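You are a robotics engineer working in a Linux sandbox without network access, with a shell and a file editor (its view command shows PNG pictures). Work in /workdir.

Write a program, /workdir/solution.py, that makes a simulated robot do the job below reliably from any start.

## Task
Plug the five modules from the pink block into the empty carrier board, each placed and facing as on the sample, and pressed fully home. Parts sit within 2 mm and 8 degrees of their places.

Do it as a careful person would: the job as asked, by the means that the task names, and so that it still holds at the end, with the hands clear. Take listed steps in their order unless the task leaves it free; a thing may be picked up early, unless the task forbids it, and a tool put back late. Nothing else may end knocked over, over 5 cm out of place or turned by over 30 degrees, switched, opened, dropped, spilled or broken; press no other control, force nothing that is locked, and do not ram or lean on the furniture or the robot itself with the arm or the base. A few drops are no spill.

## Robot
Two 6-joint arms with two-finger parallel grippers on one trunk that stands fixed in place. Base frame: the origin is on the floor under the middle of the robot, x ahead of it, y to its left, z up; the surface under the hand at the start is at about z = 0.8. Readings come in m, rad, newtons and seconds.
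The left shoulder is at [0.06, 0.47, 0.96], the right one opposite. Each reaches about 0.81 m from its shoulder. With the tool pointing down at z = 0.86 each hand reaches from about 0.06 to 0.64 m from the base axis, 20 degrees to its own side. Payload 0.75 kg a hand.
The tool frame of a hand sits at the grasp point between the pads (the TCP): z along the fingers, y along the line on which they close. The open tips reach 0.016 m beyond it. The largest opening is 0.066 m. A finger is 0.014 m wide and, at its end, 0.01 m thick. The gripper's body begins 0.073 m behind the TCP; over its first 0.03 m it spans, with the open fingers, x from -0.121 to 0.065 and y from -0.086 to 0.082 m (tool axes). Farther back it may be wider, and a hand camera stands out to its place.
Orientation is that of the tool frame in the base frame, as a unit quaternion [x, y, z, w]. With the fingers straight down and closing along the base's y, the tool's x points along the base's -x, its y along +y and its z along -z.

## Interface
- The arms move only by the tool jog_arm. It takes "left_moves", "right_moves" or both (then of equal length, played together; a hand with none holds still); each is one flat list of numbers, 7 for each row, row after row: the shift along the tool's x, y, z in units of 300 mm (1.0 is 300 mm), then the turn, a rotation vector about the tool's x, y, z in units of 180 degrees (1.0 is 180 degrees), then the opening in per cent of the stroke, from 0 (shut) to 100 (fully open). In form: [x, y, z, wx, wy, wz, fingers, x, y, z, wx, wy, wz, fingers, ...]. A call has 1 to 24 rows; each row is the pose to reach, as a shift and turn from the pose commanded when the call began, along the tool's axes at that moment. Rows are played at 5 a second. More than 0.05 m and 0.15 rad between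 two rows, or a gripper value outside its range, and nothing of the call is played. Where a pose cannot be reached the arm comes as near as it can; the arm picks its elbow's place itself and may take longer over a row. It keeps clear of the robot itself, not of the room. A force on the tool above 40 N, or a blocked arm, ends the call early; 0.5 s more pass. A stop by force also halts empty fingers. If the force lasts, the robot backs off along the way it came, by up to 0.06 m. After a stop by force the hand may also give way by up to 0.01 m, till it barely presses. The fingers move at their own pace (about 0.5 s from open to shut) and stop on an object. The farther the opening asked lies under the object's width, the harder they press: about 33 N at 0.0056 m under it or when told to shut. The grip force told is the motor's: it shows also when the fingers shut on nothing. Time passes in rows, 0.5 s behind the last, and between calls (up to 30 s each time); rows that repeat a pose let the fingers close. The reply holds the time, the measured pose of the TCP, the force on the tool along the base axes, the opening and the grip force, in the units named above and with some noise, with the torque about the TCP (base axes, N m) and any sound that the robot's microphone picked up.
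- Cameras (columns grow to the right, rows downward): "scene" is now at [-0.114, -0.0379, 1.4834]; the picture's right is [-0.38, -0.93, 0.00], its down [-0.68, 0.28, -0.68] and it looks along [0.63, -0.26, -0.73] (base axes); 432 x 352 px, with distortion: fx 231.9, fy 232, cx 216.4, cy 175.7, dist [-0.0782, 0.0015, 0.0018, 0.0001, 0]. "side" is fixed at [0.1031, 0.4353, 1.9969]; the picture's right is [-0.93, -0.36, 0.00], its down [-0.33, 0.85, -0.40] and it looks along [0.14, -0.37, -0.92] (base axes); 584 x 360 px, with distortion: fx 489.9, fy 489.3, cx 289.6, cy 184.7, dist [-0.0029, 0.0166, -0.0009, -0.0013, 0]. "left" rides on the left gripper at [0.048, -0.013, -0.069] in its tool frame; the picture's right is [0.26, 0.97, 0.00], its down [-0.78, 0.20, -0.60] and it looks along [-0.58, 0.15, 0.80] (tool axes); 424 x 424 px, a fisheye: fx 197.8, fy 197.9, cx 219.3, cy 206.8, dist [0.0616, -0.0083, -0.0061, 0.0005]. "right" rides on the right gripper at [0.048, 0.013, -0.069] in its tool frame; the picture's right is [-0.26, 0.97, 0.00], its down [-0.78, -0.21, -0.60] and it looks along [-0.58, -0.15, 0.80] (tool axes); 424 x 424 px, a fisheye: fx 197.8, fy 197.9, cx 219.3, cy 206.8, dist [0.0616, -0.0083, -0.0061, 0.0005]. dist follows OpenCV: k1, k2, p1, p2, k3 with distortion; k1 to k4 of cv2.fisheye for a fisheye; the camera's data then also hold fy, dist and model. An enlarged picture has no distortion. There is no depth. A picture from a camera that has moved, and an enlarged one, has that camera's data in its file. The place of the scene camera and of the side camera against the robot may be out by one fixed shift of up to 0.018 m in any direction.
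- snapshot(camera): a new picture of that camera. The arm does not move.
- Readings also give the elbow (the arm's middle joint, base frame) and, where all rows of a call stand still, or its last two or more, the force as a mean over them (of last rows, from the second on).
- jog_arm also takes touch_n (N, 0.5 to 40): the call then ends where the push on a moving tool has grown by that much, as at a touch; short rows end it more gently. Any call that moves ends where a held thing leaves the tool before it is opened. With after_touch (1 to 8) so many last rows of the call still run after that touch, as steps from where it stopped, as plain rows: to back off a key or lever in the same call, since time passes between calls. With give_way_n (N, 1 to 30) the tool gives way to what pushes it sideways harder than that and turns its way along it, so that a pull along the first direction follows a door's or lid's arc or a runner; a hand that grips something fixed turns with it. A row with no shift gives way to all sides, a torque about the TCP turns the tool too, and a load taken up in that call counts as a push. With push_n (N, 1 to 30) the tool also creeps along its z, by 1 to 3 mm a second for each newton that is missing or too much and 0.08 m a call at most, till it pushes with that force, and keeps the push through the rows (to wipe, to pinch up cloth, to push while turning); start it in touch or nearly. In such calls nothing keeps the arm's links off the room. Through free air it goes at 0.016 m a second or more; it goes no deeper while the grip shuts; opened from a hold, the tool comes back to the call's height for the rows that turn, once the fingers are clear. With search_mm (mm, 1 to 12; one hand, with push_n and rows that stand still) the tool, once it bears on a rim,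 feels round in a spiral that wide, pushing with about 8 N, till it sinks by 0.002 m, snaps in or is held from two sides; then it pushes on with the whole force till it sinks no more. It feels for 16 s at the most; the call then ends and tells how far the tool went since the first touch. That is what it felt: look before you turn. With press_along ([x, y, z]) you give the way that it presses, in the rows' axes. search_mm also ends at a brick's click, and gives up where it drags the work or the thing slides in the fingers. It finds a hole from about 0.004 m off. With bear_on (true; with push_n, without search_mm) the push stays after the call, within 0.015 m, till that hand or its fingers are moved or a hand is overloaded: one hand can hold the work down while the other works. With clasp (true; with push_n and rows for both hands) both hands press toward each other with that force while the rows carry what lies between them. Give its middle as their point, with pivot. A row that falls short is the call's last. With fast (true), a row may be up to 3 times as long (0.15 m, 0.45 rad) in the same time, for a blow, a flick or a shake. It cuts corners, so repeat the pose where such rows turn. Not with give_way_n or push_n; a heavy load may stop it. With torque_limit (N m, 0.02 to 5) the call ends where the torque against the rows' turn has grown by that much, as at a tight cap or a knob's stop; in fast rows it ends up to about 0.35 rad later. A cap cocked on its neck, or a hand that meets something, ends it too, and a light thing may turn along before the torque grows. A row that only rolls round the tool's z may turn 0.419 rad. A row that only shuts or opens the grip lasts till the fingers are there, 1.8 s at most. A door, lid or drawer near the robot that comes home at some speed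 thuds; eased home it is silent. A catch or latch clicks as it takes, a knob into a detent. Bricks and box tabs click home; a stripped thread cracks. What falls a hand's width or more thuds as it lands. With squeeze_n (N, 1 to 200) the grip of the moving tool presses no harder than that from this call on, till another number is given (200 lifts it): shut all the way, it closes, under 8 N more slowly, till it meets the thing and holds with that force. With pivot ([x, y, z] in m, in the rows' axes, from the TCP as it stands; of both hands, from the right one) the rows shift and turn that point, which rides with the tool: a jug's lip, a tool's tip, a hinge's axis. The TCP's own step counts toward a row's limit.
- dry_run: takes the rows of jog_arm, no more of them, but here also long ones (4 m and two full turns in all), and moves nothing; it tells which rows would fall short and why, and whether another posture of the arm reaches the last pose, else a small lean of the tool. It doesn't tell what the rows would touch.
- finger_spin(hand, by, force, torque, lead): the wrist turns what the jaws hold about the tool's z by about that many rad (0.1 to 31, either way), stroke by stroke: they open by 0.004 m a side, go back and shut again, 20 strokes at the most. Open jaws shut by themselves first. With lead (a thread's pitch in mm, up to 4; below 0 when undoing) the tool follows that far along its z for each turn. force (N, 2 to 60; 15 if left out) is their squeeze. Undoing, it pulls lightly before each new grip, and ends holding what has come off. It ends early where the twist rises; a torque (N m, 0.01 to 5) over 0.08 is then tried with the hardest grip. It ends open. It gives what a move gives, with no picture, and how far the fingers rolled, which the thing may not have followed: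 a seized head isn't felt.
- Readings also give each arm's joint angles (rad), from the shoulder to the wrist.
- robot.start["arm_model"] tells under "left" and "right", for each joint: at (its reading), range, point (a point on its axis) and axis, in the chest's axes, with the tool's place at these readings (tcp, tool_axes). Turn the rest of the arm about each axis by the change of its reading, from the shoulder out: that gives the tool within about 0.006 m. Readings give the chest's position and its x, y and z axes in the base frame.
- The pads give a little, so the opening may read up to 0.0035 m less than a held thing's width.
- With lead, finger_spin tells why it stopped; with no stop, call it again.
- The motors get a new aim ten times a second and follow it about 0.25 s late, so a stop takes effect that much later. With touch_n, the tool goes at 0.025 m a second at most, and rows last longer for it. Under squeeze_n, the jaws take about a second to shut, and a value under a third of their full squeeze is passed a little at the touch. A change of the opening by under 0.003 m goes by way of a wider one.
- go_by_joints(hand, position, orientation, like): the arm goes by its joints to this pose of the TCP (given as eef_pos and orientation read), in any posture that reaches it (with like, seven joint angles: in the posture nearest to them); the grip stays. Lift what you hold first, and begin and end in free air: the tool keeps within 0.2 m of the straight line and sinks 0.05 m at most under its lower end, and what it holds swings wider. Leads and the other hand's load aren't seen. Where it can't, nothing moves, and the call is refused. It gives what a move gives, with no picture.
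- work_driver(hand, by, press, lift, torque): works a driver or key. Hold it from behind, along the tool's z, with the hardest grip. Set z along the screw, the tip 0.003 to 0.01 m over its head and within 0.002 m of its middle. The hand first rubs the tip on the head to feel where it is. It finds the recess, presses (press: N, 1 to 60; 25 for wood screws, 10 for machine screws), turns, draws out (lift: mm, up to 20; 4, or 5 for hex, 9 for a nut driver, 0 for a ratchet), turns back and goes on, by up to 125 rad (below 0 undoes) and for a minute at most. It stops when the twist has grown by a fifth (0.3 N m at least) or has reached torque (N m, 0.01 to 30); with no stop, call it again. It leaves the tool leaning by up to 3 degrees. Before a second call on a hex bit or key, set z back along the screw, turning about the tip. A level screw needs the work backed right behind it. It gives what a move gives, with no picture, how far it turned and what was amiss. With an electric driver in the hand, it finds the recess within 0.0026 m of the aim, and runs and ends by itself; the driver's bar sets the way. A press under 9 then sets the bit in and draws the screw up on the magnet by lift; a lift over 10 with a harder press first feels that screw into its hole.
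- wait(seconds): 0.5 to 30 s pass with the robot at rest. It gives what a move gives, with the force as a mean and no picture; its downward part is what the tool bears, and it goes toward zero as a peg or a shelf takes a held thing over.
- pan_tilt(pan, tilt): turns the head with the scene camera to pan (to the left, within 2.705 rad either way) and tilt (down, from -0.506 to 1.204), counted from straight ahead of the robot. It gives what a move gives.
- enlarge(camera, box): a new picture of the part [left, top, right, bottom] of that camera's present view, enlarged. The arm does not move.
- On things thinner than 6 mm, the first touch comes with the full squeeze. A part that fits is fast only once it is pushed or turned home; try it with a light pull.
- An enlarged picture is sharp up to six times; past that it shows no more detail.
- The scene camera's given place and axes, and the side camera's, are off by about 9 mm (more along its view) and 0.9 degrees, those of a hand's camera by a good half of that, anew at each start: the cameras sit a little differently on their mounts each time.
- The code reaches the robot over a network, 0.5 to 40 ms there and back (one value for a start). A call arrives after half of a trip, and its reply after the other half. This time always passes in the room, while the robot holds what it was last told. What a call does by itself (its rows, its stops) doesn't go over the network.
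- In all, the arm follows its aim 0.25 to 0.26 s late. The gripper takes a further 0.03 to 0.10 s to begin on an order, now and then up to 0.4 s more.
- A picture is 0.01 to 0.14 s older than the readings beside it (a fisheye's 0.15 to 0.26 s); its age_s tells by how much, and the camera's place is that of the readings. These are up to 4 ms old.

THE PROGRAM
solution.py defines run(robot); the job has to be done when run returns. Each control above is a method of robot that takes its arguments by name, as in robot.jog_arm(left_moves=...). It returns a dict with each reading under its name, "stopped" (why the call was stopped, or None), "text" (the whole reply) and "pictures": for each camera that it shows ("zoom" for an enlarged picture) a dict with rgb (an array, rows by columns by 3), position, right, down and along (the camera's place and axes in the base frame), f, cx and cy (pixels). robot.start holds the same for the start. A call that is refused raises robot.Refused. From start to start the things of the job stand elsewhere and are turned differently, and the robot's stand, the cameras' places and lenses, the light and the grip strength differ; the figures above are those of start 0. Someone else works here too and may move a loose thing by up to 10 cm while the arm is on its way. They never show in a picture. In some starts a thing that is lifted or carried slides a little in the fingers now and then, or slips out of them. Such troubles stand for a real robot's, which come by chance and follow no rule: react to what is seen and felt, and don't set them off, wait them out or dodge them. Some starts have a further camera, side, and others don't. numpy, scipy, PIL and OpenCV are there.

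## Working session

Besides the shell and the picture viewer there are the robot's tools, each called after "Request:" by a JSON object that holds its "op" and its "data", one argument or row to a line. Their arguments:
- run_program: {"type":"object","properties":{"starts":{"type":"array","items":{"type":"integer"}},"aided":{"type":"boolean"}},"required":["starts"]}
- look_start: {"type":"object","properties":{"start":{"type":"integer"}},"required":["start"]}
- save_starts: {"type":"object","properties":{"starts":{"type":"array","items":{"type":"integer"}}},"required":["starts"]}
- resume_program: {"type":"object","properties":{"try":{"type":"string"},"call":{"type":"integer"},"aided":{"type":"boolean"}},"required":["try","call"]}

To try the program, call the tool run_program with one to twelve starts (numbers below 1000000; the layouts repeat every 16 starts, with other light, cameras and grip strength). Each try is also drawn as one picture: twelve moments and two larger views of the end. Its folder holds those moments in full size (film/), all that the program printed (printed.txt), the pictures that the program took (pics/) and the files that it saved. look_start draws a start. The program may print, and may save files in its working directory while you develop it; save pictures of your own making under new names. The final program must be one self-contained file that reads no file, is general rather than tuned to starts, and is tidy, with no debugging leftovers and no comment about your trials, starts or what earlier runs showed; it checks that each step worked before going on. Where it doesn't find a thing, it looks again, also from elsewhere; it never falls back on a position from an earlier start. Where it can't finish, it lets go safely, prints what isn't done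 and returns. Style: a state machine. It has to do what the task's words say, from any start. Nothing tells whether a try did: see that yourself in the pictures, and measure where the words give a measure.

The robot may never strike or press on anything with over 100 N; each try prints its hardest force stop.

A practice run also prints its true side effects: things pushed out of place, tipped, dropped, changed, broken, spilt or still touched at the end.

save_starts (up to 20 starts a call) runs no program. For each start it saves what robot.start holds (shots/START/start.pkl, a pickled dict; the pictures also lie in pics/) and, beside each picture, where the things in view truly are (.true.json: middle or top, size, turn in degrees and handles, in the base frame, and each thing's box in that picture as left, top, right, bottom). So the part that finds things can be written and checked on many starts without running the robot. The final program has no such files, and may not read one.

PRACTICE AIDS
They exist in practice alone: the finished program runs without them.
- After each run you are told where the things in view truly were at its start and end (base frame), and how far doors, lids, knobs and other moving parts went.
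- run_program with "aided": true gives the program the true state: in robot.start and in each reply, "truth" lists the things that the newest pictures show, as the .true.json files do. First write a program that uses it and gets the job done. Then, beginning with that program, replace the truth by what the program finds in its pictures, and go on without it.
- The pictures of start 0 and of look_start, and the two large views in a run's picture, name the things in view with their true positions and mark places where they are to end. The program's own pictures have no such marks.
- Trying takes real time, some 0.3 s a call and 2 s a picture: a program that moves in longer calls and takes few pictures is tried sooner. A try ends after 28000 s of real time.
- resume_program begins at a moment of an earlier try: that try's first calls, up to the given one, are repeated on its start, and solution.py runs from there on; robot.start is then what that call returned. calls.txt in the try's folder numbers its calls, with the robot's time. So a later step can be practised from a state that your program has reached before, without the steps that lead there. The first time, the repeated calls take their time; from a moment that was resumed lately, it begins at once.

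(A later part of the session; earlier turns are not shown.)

```bash
cd /workdir; cat src/20_vision.py
```

```text
# ---------------------------------------------------------------- pictures

class View:
    """A picture with its lens, the camera's pose, and what stands in the way: (shape, pose) pairs."""

    def __init__(self, picture):
        self.rgb = np.asarray(picture['rgb'], np.float32)
        self.size = np.array(self.rgb.shape[1::-1])
        self.focus = np.array([picture['f'], picture.get('fy', picture['f'])])
        self.centre = np.array([picture['cx'], picture['cy']])
        self.model, self.dist = picture.get('model'), picture.get('dist')
        u, _, vt = np.linalg.svd(np.array([picture['right'], picture['down'], picture['along']], float).T)
        self.pose = frame(u @ vt, 1000 * np.asarray(picture['position']))
        self.screens = []

    @property
    def eye(self):
        return self.pose[:3, 3]

    def project(self, points):
        local = (points - self.eye) @ self.pose[:3, :3]
        xy, z, k = local[..., :2], local[..., 2:], self.dist
        if self.model == 'fisheye':
            a = np.arctan2(norm(xy)[..., None], z)
            xy = unit(xy) * a * (1 + k[0] * a**2 + k[1] * a**4 + k[2] * a**6 + k[3] * a**8)
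        else:
            xy = xy / np.maximum(z, 1.0)
            if k is not None:
                r2 = np.minimum((xy**2).sum(-1, keepdims=True), 2.5)
                xy = xy * (1 + k[0] * r2 + k[1] * r2**2)
        return xy * self.focus + self.centre

    def shows(self, points, screens=()):
        """Which of these points lie in the picture with nothing known in front of them."""
        flat = points.reshape(-1, 3)
        pixels = self.project(flat)
        shown = np.all((pixels >= 3) & (pixels <= self.size - 4), axis=-1)
        for shape, pose in [*self.screens, *screens]:
            local = inv(pose)
            shown &= shape.cast(apply(local, self.eye), apply(local, flat))[0] < 0
        return shown.reshape(points.shape[:-1])

    def colours(self, points):
        """The picture laid onto a grid of points."""
        pixels = self.project(points)
        pitch = np.median(norm(np.diff(pixels, axis=1)))
        return sample(cv2.GaussianBlur(self.rgb, (0, 0), min(0.35 * pitch, 8) + 0.01), pixels)


def sample(image, pixels):
    pixels = pixels.astype(np.float32)
    return cv2.remap(image, pixels[..., 0], pixels[..., 1], cv2.INTER_LINEAR, borderMode=cv2.BORDER_REPLICATE)


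def tone(rgb):
    """Brightness and two colour contrasts, with most of the shading taken out."""
    r, g, b = np.moveaxis(np.asarray(rgb, np.float32), -1, 0)
    level = (r + g + b) / 3 + 30
    return np.stack([0.6 * np.log(level), (r - g) / 1.414 / level, (r + g - 2 * b) / 2.449 / level], -1)


# ---------------------------------------------------------------- finding a shape by its colours

def sketch(shape, T, size, scale, ground):
    """The shape at pose T in a camera's frame, drawn on a ground: (tones, the weight of each pixel)."""
    canvas = np.empty((2 * size, 2 * size, 4), np.uint8)
    canvas[:] = (*PAINT[ground], 0)
    eye = inv(T)[:3, 3]
    ends = np.cumsum([len(part[0]) for part in shape.parts])[:-1]
    corners = apply(T, shape.corners)
    pixels = np.split(((corners[:, :2] / corners[:, 2:] * 2 * scale + size - 0.5) * 16).astype(np.int32), ends)
    order = [(np.sign(eye[2]) * part[0][0, 2], -norm(part[0].mean(0) - eye), k) for k, part in enumerate(shape.parts)]
    for *_, k in sorted(order):
        cv2.fillConvexPoly(canvas, cv2.convexHull(pixels[k]), (*shape.paint[k], 255), cv2.LINE_8, 4)
    canvas = cv2.resize(canvas, (size, size), interpolation=cv2.INTER_AREA)
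    rim = np.ones((2 * (size // 14) + 1,) * 2, np.uint8)
    return tone(canvas[..., :3]), cv2.dilate(canvas[..., 3], rim).astype(np.float32) / 255


def match(view, shape, place, turns, span, size=28):
    """Slide sketches of the shape, its middle within span of the place, over the picture.

    Gives the best correlation and the pose for each of the turns."""
    distance = norm(place - view.eye)
    along = (place - view.eye) / distance
    right = unit(np.cross(along, Z + 1e-3 * X))
    camera = frame(np.c_[right, np.cross(along, right), along], view.eye)
    pitch = 2.2 * shape.radius / size
    slack = round(span / pitch)
    steps = (np.arange(size + 2 * slack) - (size - 1) / 2 - slack) * pitch
    points = apply(camera, grid(steps, steps, distance))
    tones, shown = tone(view.colours(points)), view.shows(points)
    tones[~shown] = np.median(tones[shown], axis=0) if shown.any() else 0
    border = np.median(np.vstack([tones[0], tones[-1], tones[:, 0], tones[:, -1]]), axis=0)
    grounds = ('wood', 'pink', 'white') if shape.radius < 50 else ('wood',)
    ground = min(grounds, key=lambda paint: norm((tone(PAINT[paint]) - border)[1:]))
    windows = np.lib.stride_tricks.sliding_window_view(tones - tones.mean((0, 1)), (size, size), (0, 1))
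    windows = windows.reshape(-1, 3, size * size)
    poses = [frame(R, place - R @ shape.middle) for R in turns]
    sketches, weights = zip(*(sketch(shape, inv(camera) @ T, size, distance / pitch, ground) for T in poses))
    sketches = np.reshape(sketches, (len(poses), -1, 3)).transpose(0, 2, 1)
    weights = np.reshape(weights, (len(poses), -1))
    weights = weights / weights.sum(1, keepdims=True)
    sketches = sketches - (sketches * weights[:, None]).sum(2, keepdims=True)
    weighted = sketches * weights[:, None]
    spread = (windows**2).sum(1) @ weights.T - sum((windows[:, c] @ weights.T)**2 for c in range(3))
    own = (weighted * sketches).sum((1, 2))
    scores = windows.reshape(len(windows), -1) @ weighted.reshape(len(poses), -1).T
    scores /= np.sqrt(np.maximum(spread, 0.15 * own) * own)
    found = []
    for T, column in zip(poses, scores.T):
        down, across = np.array(divmod(column.argmax(), 2 * slack + 1)) - slack
        found.append((float(column.max()), shift(camera[:3, :2] @ (across, down) * pitch) @ T))
    return found


def likeness(view, shape, T):
    """How well the picture's colours agree with the shape at this very pose, from -1 to 1."""
    return match(view, shape, apply(T, shape.middle), [T[:3, :3]], 0, size=56)[0][0]


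def at_height(view, point, z):
    """The point moved along its line of sight to the height z."""
    return view.eye + (point - view.eye) * (z - view.eye[2]) / (point[2] - view.eye[2])


def colour_spots(view, module, centre, span, count):
    """Places near the table where a patch of the module's colour and size stands out."""
    steps = np.arange(-span, span + 1, 3.0)
    points = grid(centre[0] + steps, centre[1] + steps, TABLE + PLUG_END)
    shown = view.shows(points)
    if not shown.any():
        return []
    hues = tone(view.colours(points))[..., 1:]
    hues += tone(PAINT['wood'])[1:] - np.median(hues[shown], axis=0)
    wanted = unit(tone(PAINT[module.colour])[1:])
    strength = hues @ wanted - 1.2 * np.abs(hues @ (-wanted[1], wanted[0]))
    floor = max(0.05, tone(PAINT['wood'])[1:] @ wanted + 0.1 if module.colour == 'yellow' else 0)
    strength = (np.clip(strength - floor, 0, 0.25) * shown).astype(np.float32)
    strength = cv2.GaussianBlur(strength, (0, 0), 3) - 1.5 * cv2.GaussianBlur(strength, (0, 0), 11)
    peaks = (strength == cv2.dilate(strength, np.ones((13, 13), np.uint8))) & (strength > 0.004)
    return list(points[peaks][np.argsort(-strength[peaks])[:count]])


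# ---------------------------------------------------------------- fitting a shape to its edges

def outline(view, shape, T, screens):
    """The shape's edge points that should show: index, pixel, outward normal, paint inside and outside."""
    eye = apply(inv(T), view.eye)
    rays = shape.points - eye
    index = np.flatnonzero((shape.face1 * rays).sum(1) * (shape.face2 * rays).sum(1) < 0)
    points, printed = shape.points[index], shape.owner[index] < 0
    out = unit(np.cross(shape.along[index], points - eye))
    out[(out * (shape.face1 + shape.face2)[index]).sum(1) < 0] *= -1
    pixel = out * norm(points - eye)[:, None] / view.focus[0]
    beyond = shape.cast(eye, points + 2 * pixel)[1]
    inside = shape.paint[shape.owner[index]]
    outside = np.where(beyond[:, None] >= 0, shape.paint[beyond], np.nan)
    shown = shape.cast(eye, points + 0.05 * out)[0] < 0.3
    shown[~printed] &= ~(np.abs(inside - outside).sum(1) < 60)[~printed]
    shown[printed] &= (outside.sum(1) > 400)[printed]
    shown[printed] &= shape.cast(eye, (points - 3 * pixel)[printed])[1] == beyond[printed]
    for side in (-1, 1):
        shown[shown] = view.shows(apply(T, (points + side * (0.6 * out + 2 * pixel))[shown]), screens)
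    pixels = view.project(apply(T, points))
    tangent = unit(view.project(apply(T, points + 0.1 * shape.along[index])) - pixels)
    normal = np.c_[tangent[:, 1], -tangent[:, 0]]
    normal[((view.project(apply(T, points + pixel)) - pixels) * normal).sum(1) < 0] *= -1
    return [a[shown] for a in (index, pixels, normal, inside, outside)]


def find_edges(view, pixels, normal, inside, outside, printed, reach):
    """The three likeliest edges across each outline point: their offsets in pixels and their strengths."""
    steps = np.arange(-reach - 3, reach + 3.01, 0.5)
    across = pixels[:, None] + steps[:, None] * normal[:, None]
    tangent = np.c_[-normal[:, 1], normal[:, 0]][:, None]
    profile = sum(sample(view.rgb, across + d * tangent) for d in (-1.5, -0.5, 0.5, 1.5)) / 4
    colour = {d: profile[:, 6 + d:len(steps) - 6 + d] for d in range(-5, 6)}
    inner, outer = (colour[-3] + colour[-4]) / 2, (colour[3] + colour[4]) / 2
    expected = tone(inside)[:, None] - np.where(np.isnan(outside[:, None]), tone(outer), tone(outside)[:, None])
    contrast = ((tone(inner) - tone(outer)) * unit(expected)).sum(-1)
    slope = ((colour[-1] - colour[1]) * unit(inner - outer)).sum(-1)
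    strength = np.clip(contrast / 0.25, 0, 1) * np.clip(slope / 14, 0, 1)
    grey = {d: c[printed].mean(-1) for d, c in colour.items()}
    flank = np.minimum(grey[-5], grey[5])
    slope[printed] = (grey[-3] + grey[3]) / 2 - (grey[-1] + 2 * grey[0] + grey[1]) / 4
    strength[printed] = np.clip((flank - grey[0]) / (0.12 * flank + 4), 0, 1)
    before, at, after = slope[:, :-2], slope[:, 1:-1], slope[:, 2:]
    strength = np.where((at >= before) & (at > after) & (strength[:, 1:-1] > 0.15), strength[:, 1:-1], 0)
    places = steps[7:-7] + 0.25 * np.clip((before - after) / np.minimum(before - 2 * at + after, -1e-6), -1, 1)
    best = np.argsort(-strength * (1 + 1e-4 * at), axis=1)[:, :3]
    return np.take_along_axis(places, best, 1), np.take_along_axis(strength, best, 1)


@dataclass
class Fit:
    pose: np.ndarray
    edges: float = 0.0      # the share of the outline that lies on edges in the picture
    doubt: float = 99.0     # mm, for one pixel of error in the edges
    colours: float = 0.0

    @property
    def score(self):
        return (self.edges + self.colours) / 2


FREE = (20, 20, 20, 0.3, 0.3, 0.3)              # how far a fit may shift and turn from its start
LEVEL = (20, 20, 20, 0.002, 0.002, 0.3)
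NEAR = (10, 10, 10, 0.02, 0.02, 0.02)
FIXED = (1.5, 1.5, 0.5, 0.003, 0.003, 0.01)


def fit_edges(view, shape, start, reaches=(12, 6, 3, 2), screens=(), leeway=FREE):
    """Move the shape from the start pose until its outline lies on the picture's edges."""
    T = start
    spring = np.diag(1 / np.square(leeway))
    for reach in reaches:
        index, pixels, normal, inside, outside = outline(view, shape, T, screens)
        if len(index) < 12:
            return Fit(T)
        places, strengths = find_edges(view, pixels, normal, inside, outside, shape.owner[index] < 0, reach)
        trust, rows = shape.trust[index], np.arange(len(index))
        for width in np.geomspace(reach, max(0.5, reach / 5), 5):
            points = apply(T, shape.points[index])
            now = view.project(points)
            miss = places - ((now - pixels) * normal).sum(1)[:, None]
            weight = strengths / (1 + (miss / width)**2)**2
            chosen = weight.argmax(1)
            miss, weight = miss[rows, chosen], weight[rows, chosen] * trust / max(width, 1)**2
            gradient = np.stack([((view.project(points + 0.01 * e) - now) * normal).sum(1) * 100 for e in (X, Y, Z)], 1)
            J = np.c_[gradient, np.cross(points - T[:3, 3], gradient)]
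            H = J.T @ (J * weight[:, None]) + spring
            T = moved(T, np.linalg.solve(H, J.T @ (weight * miss) - spring @ offset(start, T)))
    on_edge = (np.abs(miss) < 1.2) & (strengths[rows, chosen] > 0)
    variance = np.diag(np.linalg.inv(H)) @ np.repeat((1, 15**2), 3)
    return Fit(T, float(np.average(on_edge, weights=trust)), math.sqrt(variance))


def fit_whole(view, shape, start, reaches, leeway=FREE):
    """Fit the edges, then judge the colours too."""
    fit = fit_edges(view, shape, start, reaches, leeway=leeway)
    fit.colours = likeness(view, shape, fit.pose)
    return fit


def turns_of(tilts, step):
    """Rotations by each tilt (degrees) toward several sides, at headings a step (degrees) apart."""
    return [turn(Z * yaw * DEG) @ turn(np.array([math.cos(side), math.sin(side), 0]) * tilt * DEG)
            for tilt, sides in tilts for side in np.arange(sides) * 2 * math.pi / sides
            for yaw in range(0, 360, step)]


UPRIGHT = turns_of([(0, 1)], 10)
TIPPED = turns_of([(20, 4), (40, 4), (65, 4), (100, 8), (135, 4), (180, 1)], 15)


def fit_resting(view, shape, place, turns, span, tries=2, floor=TABLE):
    """Fit a shape that rests near the place in one of the given turns."""
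    guesses = []
    for _, T in sorted(match(view, shape, place, turns, span), key=lambda found: -found[0]):
        if len(guesses) < tries and all(norm(offset(T, other)[3:]) > 28 * DEG for other in guesses):
            middle = apply(T, shape.middle)
            guesses.append(shift(at_height(view, middle, floor + shape.height(T)) - middle) @ T)
    reach = min(16, max(4, round(0.1 * shape.radius * view.focus[0] / norm(place - view.eye))))
    fits = [fit_whole(view, shape, T, (reach, reach, max(3, reach // 2), 3, 2)) for T in guesses]
    return max(fits, key=lambda fit: fit.score)


def levelled(T):
    return frame(turn(Z * heading(T)), T[:3, 3])


def identify(view, module, place, span, floor, expected=None):
    """The module near the place, standing or tipped in any way; None if the picture does not show it."""
    shape = module.shape
    fit = fit_resting(view, shape, place, UPRIGHT, span, 3, floor)
    if expected is not None:
        fit = max(fit, fit_whole(view, shape, expected, (16, 10, 6, 3, 2)), key=lambda fit: fit.score)
    level = fit_whole(view, shape, levelled(fit.pose), (5, 3, 2), LEVEL)
    if level.score > fit.score - 0.03:
        fit = level
    if fit.edges < 0.85 or fit is not level:
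        tipped = fit_resting(view, shape, place, TIPPED, span, 5, floor)
        if tipped.score > fit.score + 0.04:
            fit = tipped
    return fit if fit.edges > 0.62 and fit.colours > 0.3 and fit.score > 0.58 else None


def fit_fingers(view, fingers, tool):
    """Fit the dark fingers, whose place before the camera is only roughly known."""
    index, _, normal, *_ = outline(view, fingers, tool, ())
    points, normal = apply(tool, fingers.points[index[::3]]), normal[::3]
    light = np.log(cv2.GaussianBlur(view.rgb.max(-1), (0, 0), 3) + 30)
    shifts = np.array(list(itertools.product(np.arange(-15, 15.1, 1.5), repeat=3)))
    pixels = view.project(points + shifts[:, None])
    contrast = np.clip(sample(light, pixels + 5 * normal) - sample(light, pixels - 5 * normal), -1, 0.8)
    return fit_edges(view, fingers, shift(shifts[contrast.mean(1).argmax()]) @ tool, (12, 8, 4, 3, 2), leeway=NEAR)
```

```bash
cd /workdir; cat src/30_arm.py
```

```text
# ---------------------------------------------------------------- the robot

DOWN = np.diag([-1.0, 1.0, -1.0])
FLANGE = np.array([[0.0, 0.0, 1.0], [0.0, 1.0, 0.0], [-1.0, 0.0, 0.0]])
FULL_GAP = 66.1
GRIPPER_BODY = np.array([(x, side * y, z) for side in (-1, 0, 1) for x, y, z in [
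    (-110, 25, -95), (-121, 25, -119), (-70, 25, -80), (66, 25, -80), (55, 25, -68), (-25, 86, -73), (25, 86, -73)]], float)
JOINT_LOW = np.array([-2.9, -2.6, 0.42, -1.7, 0.35, -2.9])
JOINT_HIGH = np.array([2.9, -0.1, 2.6, 1.7, 2.1, 2.9])
JOINT_EASE = np.array([0.1, 0.1, 0.4, 0.2, 0.15, 0.1])      # the distance from a limit at which a joint works well
LEAD_DOWN, LEAD_UP = 0.012, -0.02                           # the shoulder moves only when its aim leads by this much
FEEDBACK = np.array([0.7, 0.7, 0.5, 0.4, 0.3, 0.5])         # the share of each joint's lag made up for in a step


class Setback(Exception):
    """A step did not work out; the message says what was seen or felt."""


def pointing(yaw, lean=(0, 0)):
    """A tool pointing down, turned by the yaw, its wrist leaning by the given angles toward x and y."""
    return turn(np.cross(Z, (*lean, 0))) @ turn(Z * yaw) @ DOWN


class Body:
    """The robot's calls, its newest readings and the sounds it has heard."""

    def __init__(self, robot):
        self.robot, self.readings, self.sounds = robot, robot.start, []

    def call(self, name, **arguments):
        try:
            reply = getattr(self.robot, name)(**arguments)
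        except self.robot.Refused as refusal:
            raise Setback(f'{name} was refused: {refusal}') from refusal
        if 'left_eef_pos' in reply:
            self.readings = reply
        if reply.get('heard'):
            self.sounds.append(str(reply['heard']))
        return reply

    def enlarge(self, camera, lens, place, radius):
        """An enlarged picture of a ball round the place; lens is the camera's whole view, at its present pose."""
        along = unit(place - lens.eye)
        right = unit(np.cross(along, lens.pose[:3, 1]))
        a = np.linspace(0, 2 * math.pi, 16)[:, None]
        pixels = lens.project(place + radius * (np.cos(a) * right + np.sin(a) * np.cross(along, right)))
        low = np.clip(pixels.min(0), 0, lens.size - 40)
        high = np.clip(pixels.max(0) + 1, low + 30, lens.size)
        return View(self.call('enlarge', camera=camera, box=[int(v) for v in (*low, *high)])['pictures']['zoom'])


class Head:
    """The scene camera."""

    def __init__(self, body):
        self.body = body
        self.lens = View(body.readings['pictures']['scene'])

    def face(self, place):
        way = place - self.lens.eye
        self.body.call('pan_tilt', pan=math.atan2(way[1], way[0]), tilt=min(1.2, math.atan2(-way[2], norm(way[:2]))))
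        self.body.call('wait', seconds=0.5)
        self.lens = View(self.body.call('snapshot', camera='scene')['pictures']['scene'])

    def look(self, place, radius):
        return self.body.enlarge('scene', self.lens, place, radius)


class Arm:
    """One arm with its gripper and camera.

    The motors' readings differ from where the fingers truly are.  Poses named 'read' or 'aim' are
    in the readings' terms; all others are true poses, by way of the calibration in self.errors.
    """

    def __init__(self, body, hand):
        self.body, self.hand = body, hand
        start = body.readings
        model = start['arm_model'][hand]
        chest = frame(np.transpose(start['chest axes']), 1000 * np.array(start['chest position']))
        joints = apply(chest, 1000 * np.array([*model['point'], model['tcp']]))
        self.shoulder = joints[1]
        self.side = np.sign(self.shoulder[1])
        self.upper, self.fore, self.wrist = norm(np.diff(joints[[1, 3, 5, 7]], axis=0))
        self.errors = np.zeros(15)      # joint offsets, the tool's shift and turn, the arm's shift
        self.sightings = []
        self.aim = self.read()
        self.wanted = None              # the joint angles that the last steering step was to reach
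        self.astray = True              # whether the robot's own aim is unknown, as at first and after a stop
        self.friction = 0.0             # the push that is read while the tool sinks freely
        self.opening = self.gap
        self.lens = View(start['pictures'][hand])
        self.given_mount = inv(self.aim) @ self.lens.pose
        self.mount = self.given_mount

    # -- kinematics

    def chain(self, a):
        upper = turn(Z * a[0]) @ turn(Y * a[1])
        fore = upper @ turn(Y * a[2])
        hand = fore @ turn(X * a[3]) @ turn(Y * a[4]) @ turn(X * a[5])
        reach = self.upper * upper[:, 0] + self.fore * fore[:, 0] + self.wrist * hand[:, 0]
        return frame(hand @ FLANGE, self.shoulder + reach)

    def angles(self, T):
        """The joint angles for a pose, or for each of a stack of poses."""
        x, y, z = np.moveaxis(T[..., :3, 3] - self.wrist * T[..., :3, 2] - self.shoulder, -1, 0)
        cosine = (x * x + y * y + z * z - self.upper**2 - self.fore**2) / (2 * self.upper * self.fore)
        bend = np.arccos(np.clip(cosine, -1, math.cos(0.3)))
        waist = np.arctan2(y, x)
        shoulder = -np.arctan2(z, np.hypot(x, y)) - np.arctan2(self.fore * np.sin(bend), self.upper + self.fore * np.cos(bend))
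        slope = shoulder + bend
        along = np.stack([np.cos(waist) * np.cos(slope), np.sin(waist) * np.cos(slope), -np.sin(slope)], -1)
        across = np.stack([-np.sin(waist), np.cos(waist), 0 * waist], -1)
        R = np.stack([along, across, np.cross(along, across)], -2) @ T[..., :3, :3] @ FLANGE.T
        return np.stack([waist, shoulder, bend, np.arctan2(R[..., 1, 0], -R[..., 2, 0]),
                         np.arccos(np.clip(R[..., 0, 0], -1, 1)), np.arctan2(R[..., 0, 1], R[..., 0, 2])], -1)

    def true(self, read, errors=None):
        e = self.errors if errors is None else errors
        return shift(e[12:]) @ self.chain(self.angles(read) + e[:6]) @ frame(turn(e[9:12]), e[6:9])

    def joints_for(self, T):
        e = self.errors
        return self.angles(shift(-e[12:]) @ T @ inv(frame(turn(e[9:12]), e[6:9]))) - e[:6]

    def ease(self, T):
        """How well the arm reaches the pose: below 0 not at all, from 1 on with ease."""
        a = self.joints_for(T)
        return (np.minimum(a - JOINT_LOW, JOINT_HIGH - a) / JOINT_EASE).min(-1)

    def learn(self, view, seen, known):
        """Refine the calibration from a landmark that lies at the known pose and was seen at another."""
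        self.sightings.append((self.angles(view.read), known @ inv(seen) @ view.tool))
        usual = np.repeat((0.02, 0.06, 1, 0.006, 20), 3)
        scatter = np.repeat((0.6, 0.003), 3)

        def misfit(x):
            e = x * usual
            before, after = shift(e[12:]), frame(turn(e[9:12]), e[6:9])
            return np.concatenate([x, *(offset(before @ self.chain(a + e[:6]) @ after, tool) / scatter
                                        for a, tool in self.sightings)])
        self.errors = usual * least_squares(misfit, self.errors / usual, loss='soft_l1', f_scale=2, max_nfev=12).x

    # -- readings

    def reading(self, name):
        return self.body.readings[f'{self.hand}_{name}']

    def read(self):
        return frame(Rotation.from_quat(self.reading('orientation')).as_matrix(), 1000 * np.array(self.reading('eef_pos')))

    @property
    def tool(self):
        return self.true(self.read())

    @property
    def gap(self):
        return 1000 * self.reading('finger_gap')

    @property
    def push(self):
        """The upward force on the tool, with the joints' friction in it."""
        return self.reading('force')[2]

    def look(self, place, radius):
        self.lens.pose = self.tool @ self.mount
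        view = self.body.enlarge(self.hand, self.lens, place, radius)
        view.read = view.pose @ inv(self.given_mount)
        view.tool = self.true(view.read)
        view.pose = view.tool @ self.mount
        view.screens = [(finger_shape(self.gap, 75), view.tool)]
        return view

    def viewpoints(self, place, distances):
        """Poses in reach from which the camera sees the place between the open fingers, nearest first."""
        outward = unit((place - self.shoulder)[:2])
        eye, poses = self.mount[:3, 3], []
        for distance, through, lean, yaw in itertools.product(distances, (28, -10), (0, 15, 30), range(0, 360, 30)):
            R = pointing(yaw * DEG, -outward * lean * DEG)
            sight = unit((through, 0, TIP) - eye)
            if (R @ sight)[2] < -0.6:
                poses.append(frame(R, place - R @ (eye + distance * sight)))
        return [T for T in poses if T[2, 3] > TABLE + 90 and apply(T, GRIPPER_BODY)[:, 2].min() > TABLE + 110
                and T[0, 3] > 200 and self.ease(shift(Z * 30) @ T) > 0.6]

    # -- motion

    def play(self, aims, opening=None, **options):
        """Play rows of aims; a stop on the way raises a Setback."""
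        self.opening = self.opening if opening is None else min(opening, FULL_GAP)
        for first in range(0, len(aims), 24):
            rows, origin = [], inv(self.aim)
            for aim in aims[first:first + 24]:
                step = origin @ aim
                rows += [*step[:3, 3] / 300, *turn_of(step[:3, :3]) / math.pi, 100 * (self.opening / FULL_GAP)]
            reply = self.body.call('jog_arm', **{f'{self.hand}_moves': [float(v) for v in rows]}, **options)
            self.aim = aim
            if reply['stopped']:
                self.aim, self.wanted, self.astray = self.read(), None, True
                raise Setback(f'the {self.hand} arm stopped: {reply["stopped"]}')

    def path(self, A, B, stride=25):
        """Aims from A to B on a straight line, turning the way that the wrist can follow."""
        yaw = heading(A[:3, :3] @ DOWN)
        change = self.angles(B) - self.angles(A)
        sweep = change[0] - change[5]
        sweep += (heading(B[:3, :3] @ DOWN) - yaw - sweep + math.pi) % (2 * math.pi) - math.pi
        rotation = math.hypot(sweep, angle(A[:3, 2], B[:3, 2]))
        count = max(1, math.ceil(max(norm(B[:3, 3] - A[:3, 3]) / stride, rotation / 0.11)))
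        return [frame(swing(Z, -(A + (B - A) * s)[:3, 2]) @ turn(Z * (yaw + sweep * s)) @ DOWN, (A + (B - A) * s)[:3, 3])
                for s in np.arange(1, count + 1) / count]

    def move(self, *poses, opening=None):
        """Go through the poses on straight lines, with the shoulder's aim leading the way it turns."""
        track = [self.read()]
        for T in poses:
            track += self.path(track[-1], self.chain(self.joints_for(T)))
        joints = self.angles(np.array(track))
        turning = np.diff(joints[:, 1])
        joints[:, 1] += np.where(np.r_[turning[0], turning] > 0, LEAD_DOWN, LEAD_UP)
        aims = [self.aim]
        for a in joints:
            aims += self.path(aims[-1], self.chain(a), 47) if len(aims) == 1 else [self.chain(a)]
        self.wanted = None
        self.play(aims[1:] + aims[-1:], opening)

    def travel(self, T, height, opening=None):
        """Go up, across with the tool at least that high over the table, and down to the pose."""
        here = self.tool
        top = max(TABLE + height, min(here[2, 3], T[2, 3]))
        corners = [shift(Z * (top - P[2, 3])) @ P for P in (here, T) if P[2, 3] < top - 3]
        self.move(*corners, T, opening=opening)

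    def park(self):
        T = frame(pointing(0), (330, self.side * 450, TABLE + 240))
        if norm(offset(self.tool, T)[:3]) > 60:
            self.travel(T, 130)

    def steer(self, T):
        """One short step toward the pose; each joint's aim leads by what friction has lately held back.

        The shoulder is slow to turn back, so the tool rather leans a little about its tip."""
        now, wanted = self.angles(self.read()), self.joints_for(T)
        if wanted[1] < now[1]:
            tip = shift(apply(T, Z * TIP))
            axis = unit(np.cross(Z, T[:3, 3] - self.shoulder))
            for_lean = lambda a: self.joints_for(tip @ frame(turn(axis * a)) @ inv(tip) @ T)
            lean = 0.01 * (now[1] - wanted[1]) / (for_lean(0.01)[1] - wanted[1])
            if abs(lean) < 1.2 * DEG:
                wanted = for_lean(lean)
        last = now if self.wanted is None else self.wanted
        lead = self.angles(self.aim) - last + FEEDBACK * (last - now)
        if wanted[1] > now[1] + 0.002:
            lead[1] = max(lead[1], LEAD_DOWN)
        if wanted[1] < now[1] - 0.003:
            lead[1] = min(lead[1], LEAD_UP)
        self.wanted = wanted
        self.play(self.path(self.aim, self.chain(wanted + lead), 12))

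    def height_over(self, T):
        return self.tool[2, 3] - T[2, 3]

    def lower(self, T, step):
        """Steer down the vertical through the pose until there or held up; gives the height that is left."""
        height, stalls = self.height_over(T), 0
        miss = offset(self.tool, T)
        if norm(miss[:2]) > 5 or norm(miss[3:]) > 2 * DEG:
            self.move(shift(Z * (height + 8)) @ T, shift(Z * height) @ T)
            height = self.height_over(T)
        while height > 0.6 and stalls < (2 if self.push > self.friction + 3.5 else 4):
            stride = min(2.0 if stalls else step, height)
            self.steer(shift(Z * (height - stride)) @ T)
            sunk, height = height - self.height_over(T), self.height_over(T)
            stalls = stalls + 1 if sunk < max(0.3, 0.2 * stride) else 0
            if sunk > 2.5 and sunk > 0.8 * stride:
                self.friction = self.push
        return height

    def centre(self, T, within):
        """Steer until the tool is that near the vertical through the pose, or as near as it comes."""
        for _ in range(6):
            miss = offset(self.tool, T)
            if norm(miss[:2]) < within and norm(miss[3:]) < 1.6 * DEG:
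                return
            self.steer(shift(-Z * miss[2]) @ T)

    def grip(self, opening):
        self.play([self.aim] * 3, opening)

    def relax(self):
        """Stop pressing on whatever the tool touches."""
        self.wanted = None
        self.play(self.path(self.aim, self.read()))

    def back_off(self):
        """Rise clear of the table and, where need be, agree with the robot on the aim."""
        rise = TABLE + (110 if self.astray else 70) - self.tool[2, 3]
        if rise > 0:
            self.move(shift(Z * rise) @ self.tool)
        if self.astray:
            aim = self.read()
            self.body.call('go_by_joints', hand=self.hand, position=(aim[:3, 3] / 1000).tolist(),
                           orientation=Rotation.from_matrix(aim[:3, :3]).as_quat().tolist(),
                           like=list(self.reading('joint angles')))
            self.aim, self.astray = aim, False
```

```bash
cd /workdir; cat src/40_plan.py
```

```text
# ---------------------------------------------------------------- the bench and the choice of moves

class Bench:
    """What is known of the things on the table."""

    def __init__(self):
        self.carrier = self.sample = self.block = None
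        self.facing = {}        # module: its turn on the sample
        self.loose = {}         # module: its pose
        self.mounted = {}       # module: its pose on the carrier

    def seat(self, module):
        return self.carrier @ module.seat(self.facing[module])

    def things(self, but=None):
        """(shape, pose) of all that has been found."""
        things = [(BOARD, self.carrier), (SAMPLE_SPACE, self.sample), (BLOCK, self.block)]
        return [thing for thing in things if thing[1] is not None] + self.modules(but)

    def modules(self, but=None):
        poses = {**self.loose, **{module: self.carrier @ pose for module, pose in self.mounted.items()}}
        return [(module.shape, pose) for module, pose in poses.items() if module is not but]


class Relief:
    """The heights of the given things on a 1 mm grid over the table."""

    CORNER, SIZE = np.array([0, -800]), np.array([1000, 1600])

    def __init__(self, things):
        heights = np.full(self.SIZE, TABLE, np.float32)
        parts = [apply(pose, part[0]) for shape, pose in things for part in shape.parts]
        for corners in sorted(parts, key=lambda corners: corners[:, 2].max()):
            cells = (corners[:, :2] - self.CORNER)[:, ::-1].round().astype(np.int32)
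            cv2.fillConvexPoly(heights, cv2.convexHull(cells), corners[:, 2].max())
        self.widened = {0: heights}

    def at(self, points, room=0):
        """The greatest height within that much room of each point."""
        if room not in self.widened:
            disc = cv2.getStructuringElement(cv2.MORPH_ELLIPSE if room < 10 else cv2.MORPH_RECT, (2 * room + 1,) * 2)
            self.widened[room] = cv2.dilate(self.widened[0], disc)
        cells = np.clip((points[..., :2] - self.CORNER).round().astype(int), 0, self.SIZE - 1)
        return self.widened[room][cells[..., 0], cells[..., 1]]

    def clearance(self, points, room):
        return (points[..., 2] - self.at(points, room)).min(-1)


# Points on one finger: x, y outward from its inner face, z.  The pad is swept in closing; then comes the flared part.
PAD = [(x, y, TIP) for x in (-7, -2.3, 2.3, 7) for y in (0, 5, 10)] + [(x, y, TIP - 8) for x in (-7, 7) for y in (0, 10)]
FLARE = [(x * width, y, z) for x in (-1, 1) for width, depth, z in ((10, 11, -4), (14, 16, -17), (18, 21, -30), (20, 28, -50))
         for y in (3, depth)]
FINGER = np.array(PAD + FLARE, float)
GRASP = np.dtype([('pose', float, (4, 4)), ('width', float), ('room', float), ('depth', float), ('cost', float),
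                  ('plain', bool)])


def grasps_of(module):
    """Ways to hold the module's board by two opposite edges: the tool's pose in the module's frame, and more."""
    grasps = []
    for quarter, pitch in itertools.product(range(4), range(-180, 180, 6)):
        level = pointing(quarter * math.pi / 2)
        R = level @ turn(Y * pitch * DEG)
        for (depth, shallow), (slide, aside), (room, tight) in itertools.product(
                ((5.5, 0), (2.5, 1.5)), ((0, 0), (-5, 1.2), (5, 1.2)), ((5, 0), (3, 1))):
            pose = frame(R, slide * level[:, 0] - Z * PCB / 2 - (TIP - depth) * R[:, 2])
            cost = shallow + aside + tight
            grasps.append((pose, module.size[1 - quarter % 2], room, depth, cost + quarter % 2, cost == 0))
    return np.array(grasps, GRASP)


@dataclass
class Move:
    """One module to be taken by one arm, either to its seat or to a rest on the pink block."""
    cost: float
    module: Module
    arm: Arm
    grasp: np.void
    rest: np.ndarray = None     # the pose of setting down in the block's frame; None for the seat


class Planner:
    """Chooses for one module the arm, the grasp and, where no grasp reaches both ends, a rest in between."""

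    RELAY = 5.0             # the cost of setting a module down and taking it anew

    def __init__(self, bench, arms, module, failures):
        self.bench, self.arms, self.module, self.failures = bench, arms, module, failures
        self.relief = Relief(bench.things(but=module))
        self.grasps = grasps_of(module)

    def effort(self, arm, poses, grasps):
        """For each pose of the module and each grasp: how hard it is for the arm to be there."""
        tools = poses[:, None] @ grasps['pose']
        lean = np.arccos(np.clip(-tools[..., 2, 2], -1, 1))
        cost = np.full(lean.shape, np.inf)
        index = np.nonzero(lean < 56 * DEG)
        ease = np.minimum(arm.ease(tools[index]), arm.ease(shift(Z * 35) @ tools[index]))
        index, ease = tuple(i[ease > 0] for i in index), ease[ease > 0]
        tools, grasps = tools[index], grasps[index[1]]
        finger = np.tile(FINGER, (len(tools), 1, 1))
        finger[..., 1] += grasps['width'][:, None] / 2 + grasps['room'][:, None] * (FINGER[:, 1] > 0)
        fingers, body = (points @ tools[:, :3, :3].transpose(0, 2, 1) + tools[:, None, :3, 3]
                         for points in (np.concatenate([finger, finger * (1, -1, 1)], 1), GRIPPER_BODY))
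        touching = -0.5 - self.relief.clearance(fingers, 1)
        cost[index] = ((lean[index] / (20 * DEG))**2 + 5 * np.clip(1 - ease, 0, 1)**2
                       + 1.5 * np.clip(1 - self.relief.clearance(fingers, 3) / 2, 0, 1)
                       + np.where(touching > 0, 15 + 5 * touching, 0)
                       + 4 * np.clip((TABLE + 45 - body[..., 2].min(-1)) / 25, 0, 1)
                       + np.where(self.relief.clearance(body, 15) < 6, np.inf, 0))
        for hand, failed in self.failures:
            alike = (norm(tools[:, :3, 3] - failed[:3, 3]) < 15) & (tools[:, :3, 0] @ failed[:3, 0] > 0.97)
            cost[index] += 3 * alike * (hand == arm.hand)
        return cost

    @cached_property
    def rests(self):
        """Poses to set the module down in, in the block's frame; how it then lies; and what each costs up to the seat."""
        shape, block = self.module.shape, self.bench.block
        propped = math.atan2(PLUG_END - PCB, self.module.size[1] / 2 - PLUG_WIDTH / 2)
        tilts = [(0 * X, 0 * X, 0)]
        for side in (-1, 1):
            tilts += [(side * X * propped, side * X * propped, 2), (side * Y * 15 * DEG, 0 * X, 6),
                      (side * X * 78 * DEG, side * X * propped, 7)]
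        spots = [np.array([x, y, 0.0]) for x in (-30, 0, 30) for y in (-26, 26)]
        spots = [spot for spot in spots if self.relief.at(apply(block, spot), 36) < block[2, 3] + 1]
        released, lying, risk = [], [], []
        for spot, yaw, (before, after, cost) in itertools.product(spots, range(0, 360, 20), tilts):
            for poses, tilt in ((released, before), (lying, after)):
                R = turn(Z * yaw * DEG) @ turn(tilt)
                poses.append(frame(R, spot + Z * shape.height(R) - R @ shape.middle))
            risk.append(cost + self.RELAY)
        released, lying = np.reshape(released, (-1, 4, 4)), np.reshape(lying, (-1, 4, 4))
        plain = self.grasps[self.grasps['plain']]
        taking, leaving, seating = (np.hstack([self.effort(arm, poses, plain) for arm in self.arms]) for poses in
                                    (block @ lying, block @ released, self.bench.seat(self.module)[None]))
        taking += np.tile(plain['cost'], len(self.arms))
        onward = seating
        for _ in range(3):
            remaining = risk + (taking + onward).min(1)
            onward = np.minimum(seating, (leaving + remaining[:, None]).min(0, initial=np.inf))
        return released, remaining

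    def best(self, arm, grasps, taking, bound=np.inf):
        """The best move with one of these grasps, given the cost of taking with each; none above the bound is sought."""
        seating = taking + self.effort(arm, self.bench.seat(self.module)[None], grasps)[0]
        move = Move(seating.min(), self.module, arm, grasps[seating.argmin()])
        chosen = np.flatnonzero(taking + self.RELAY + 1 < min(move.cost, bound))
        if len(chosen):
            rests, remaining = self.rests
            chosen = chosen[np.argsort(taking[chosen])[:200]]
            costs = taking[chosen] + self.effort(arm, self.bench.block @ rests, grasps[chosen]) + remaining[:, None]
            if costs.min(initial=np.inf) < move.cost:
                rest, grasp = np.unravel_index(costs.argmin(), costs.shape)
                move = Move(costs.min(), self.module, arm, grasps[chosen[grasp]], rests[rest])
        return move

    def move(self, arm, bound=np.inf, keep=None):
        """The arm's best move for the module as it lies; keep is a pose of the tool whose turn is preferred."""
        pose = self.bench.loose[self.module]
        taking = self.grasps['cost'] + self.effort(arm, pose[None], self.grasps)[0]
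        if keep is not None:
            taking += 2 * (((pose @ self.grasps['pose'])[:, :3, :3] * keep[:3, :3]).sum((1, 2)) < 1 + 2 * math.cos(15 * DEG))
        return self.best(arm, self.grasps, taking, bound)
```

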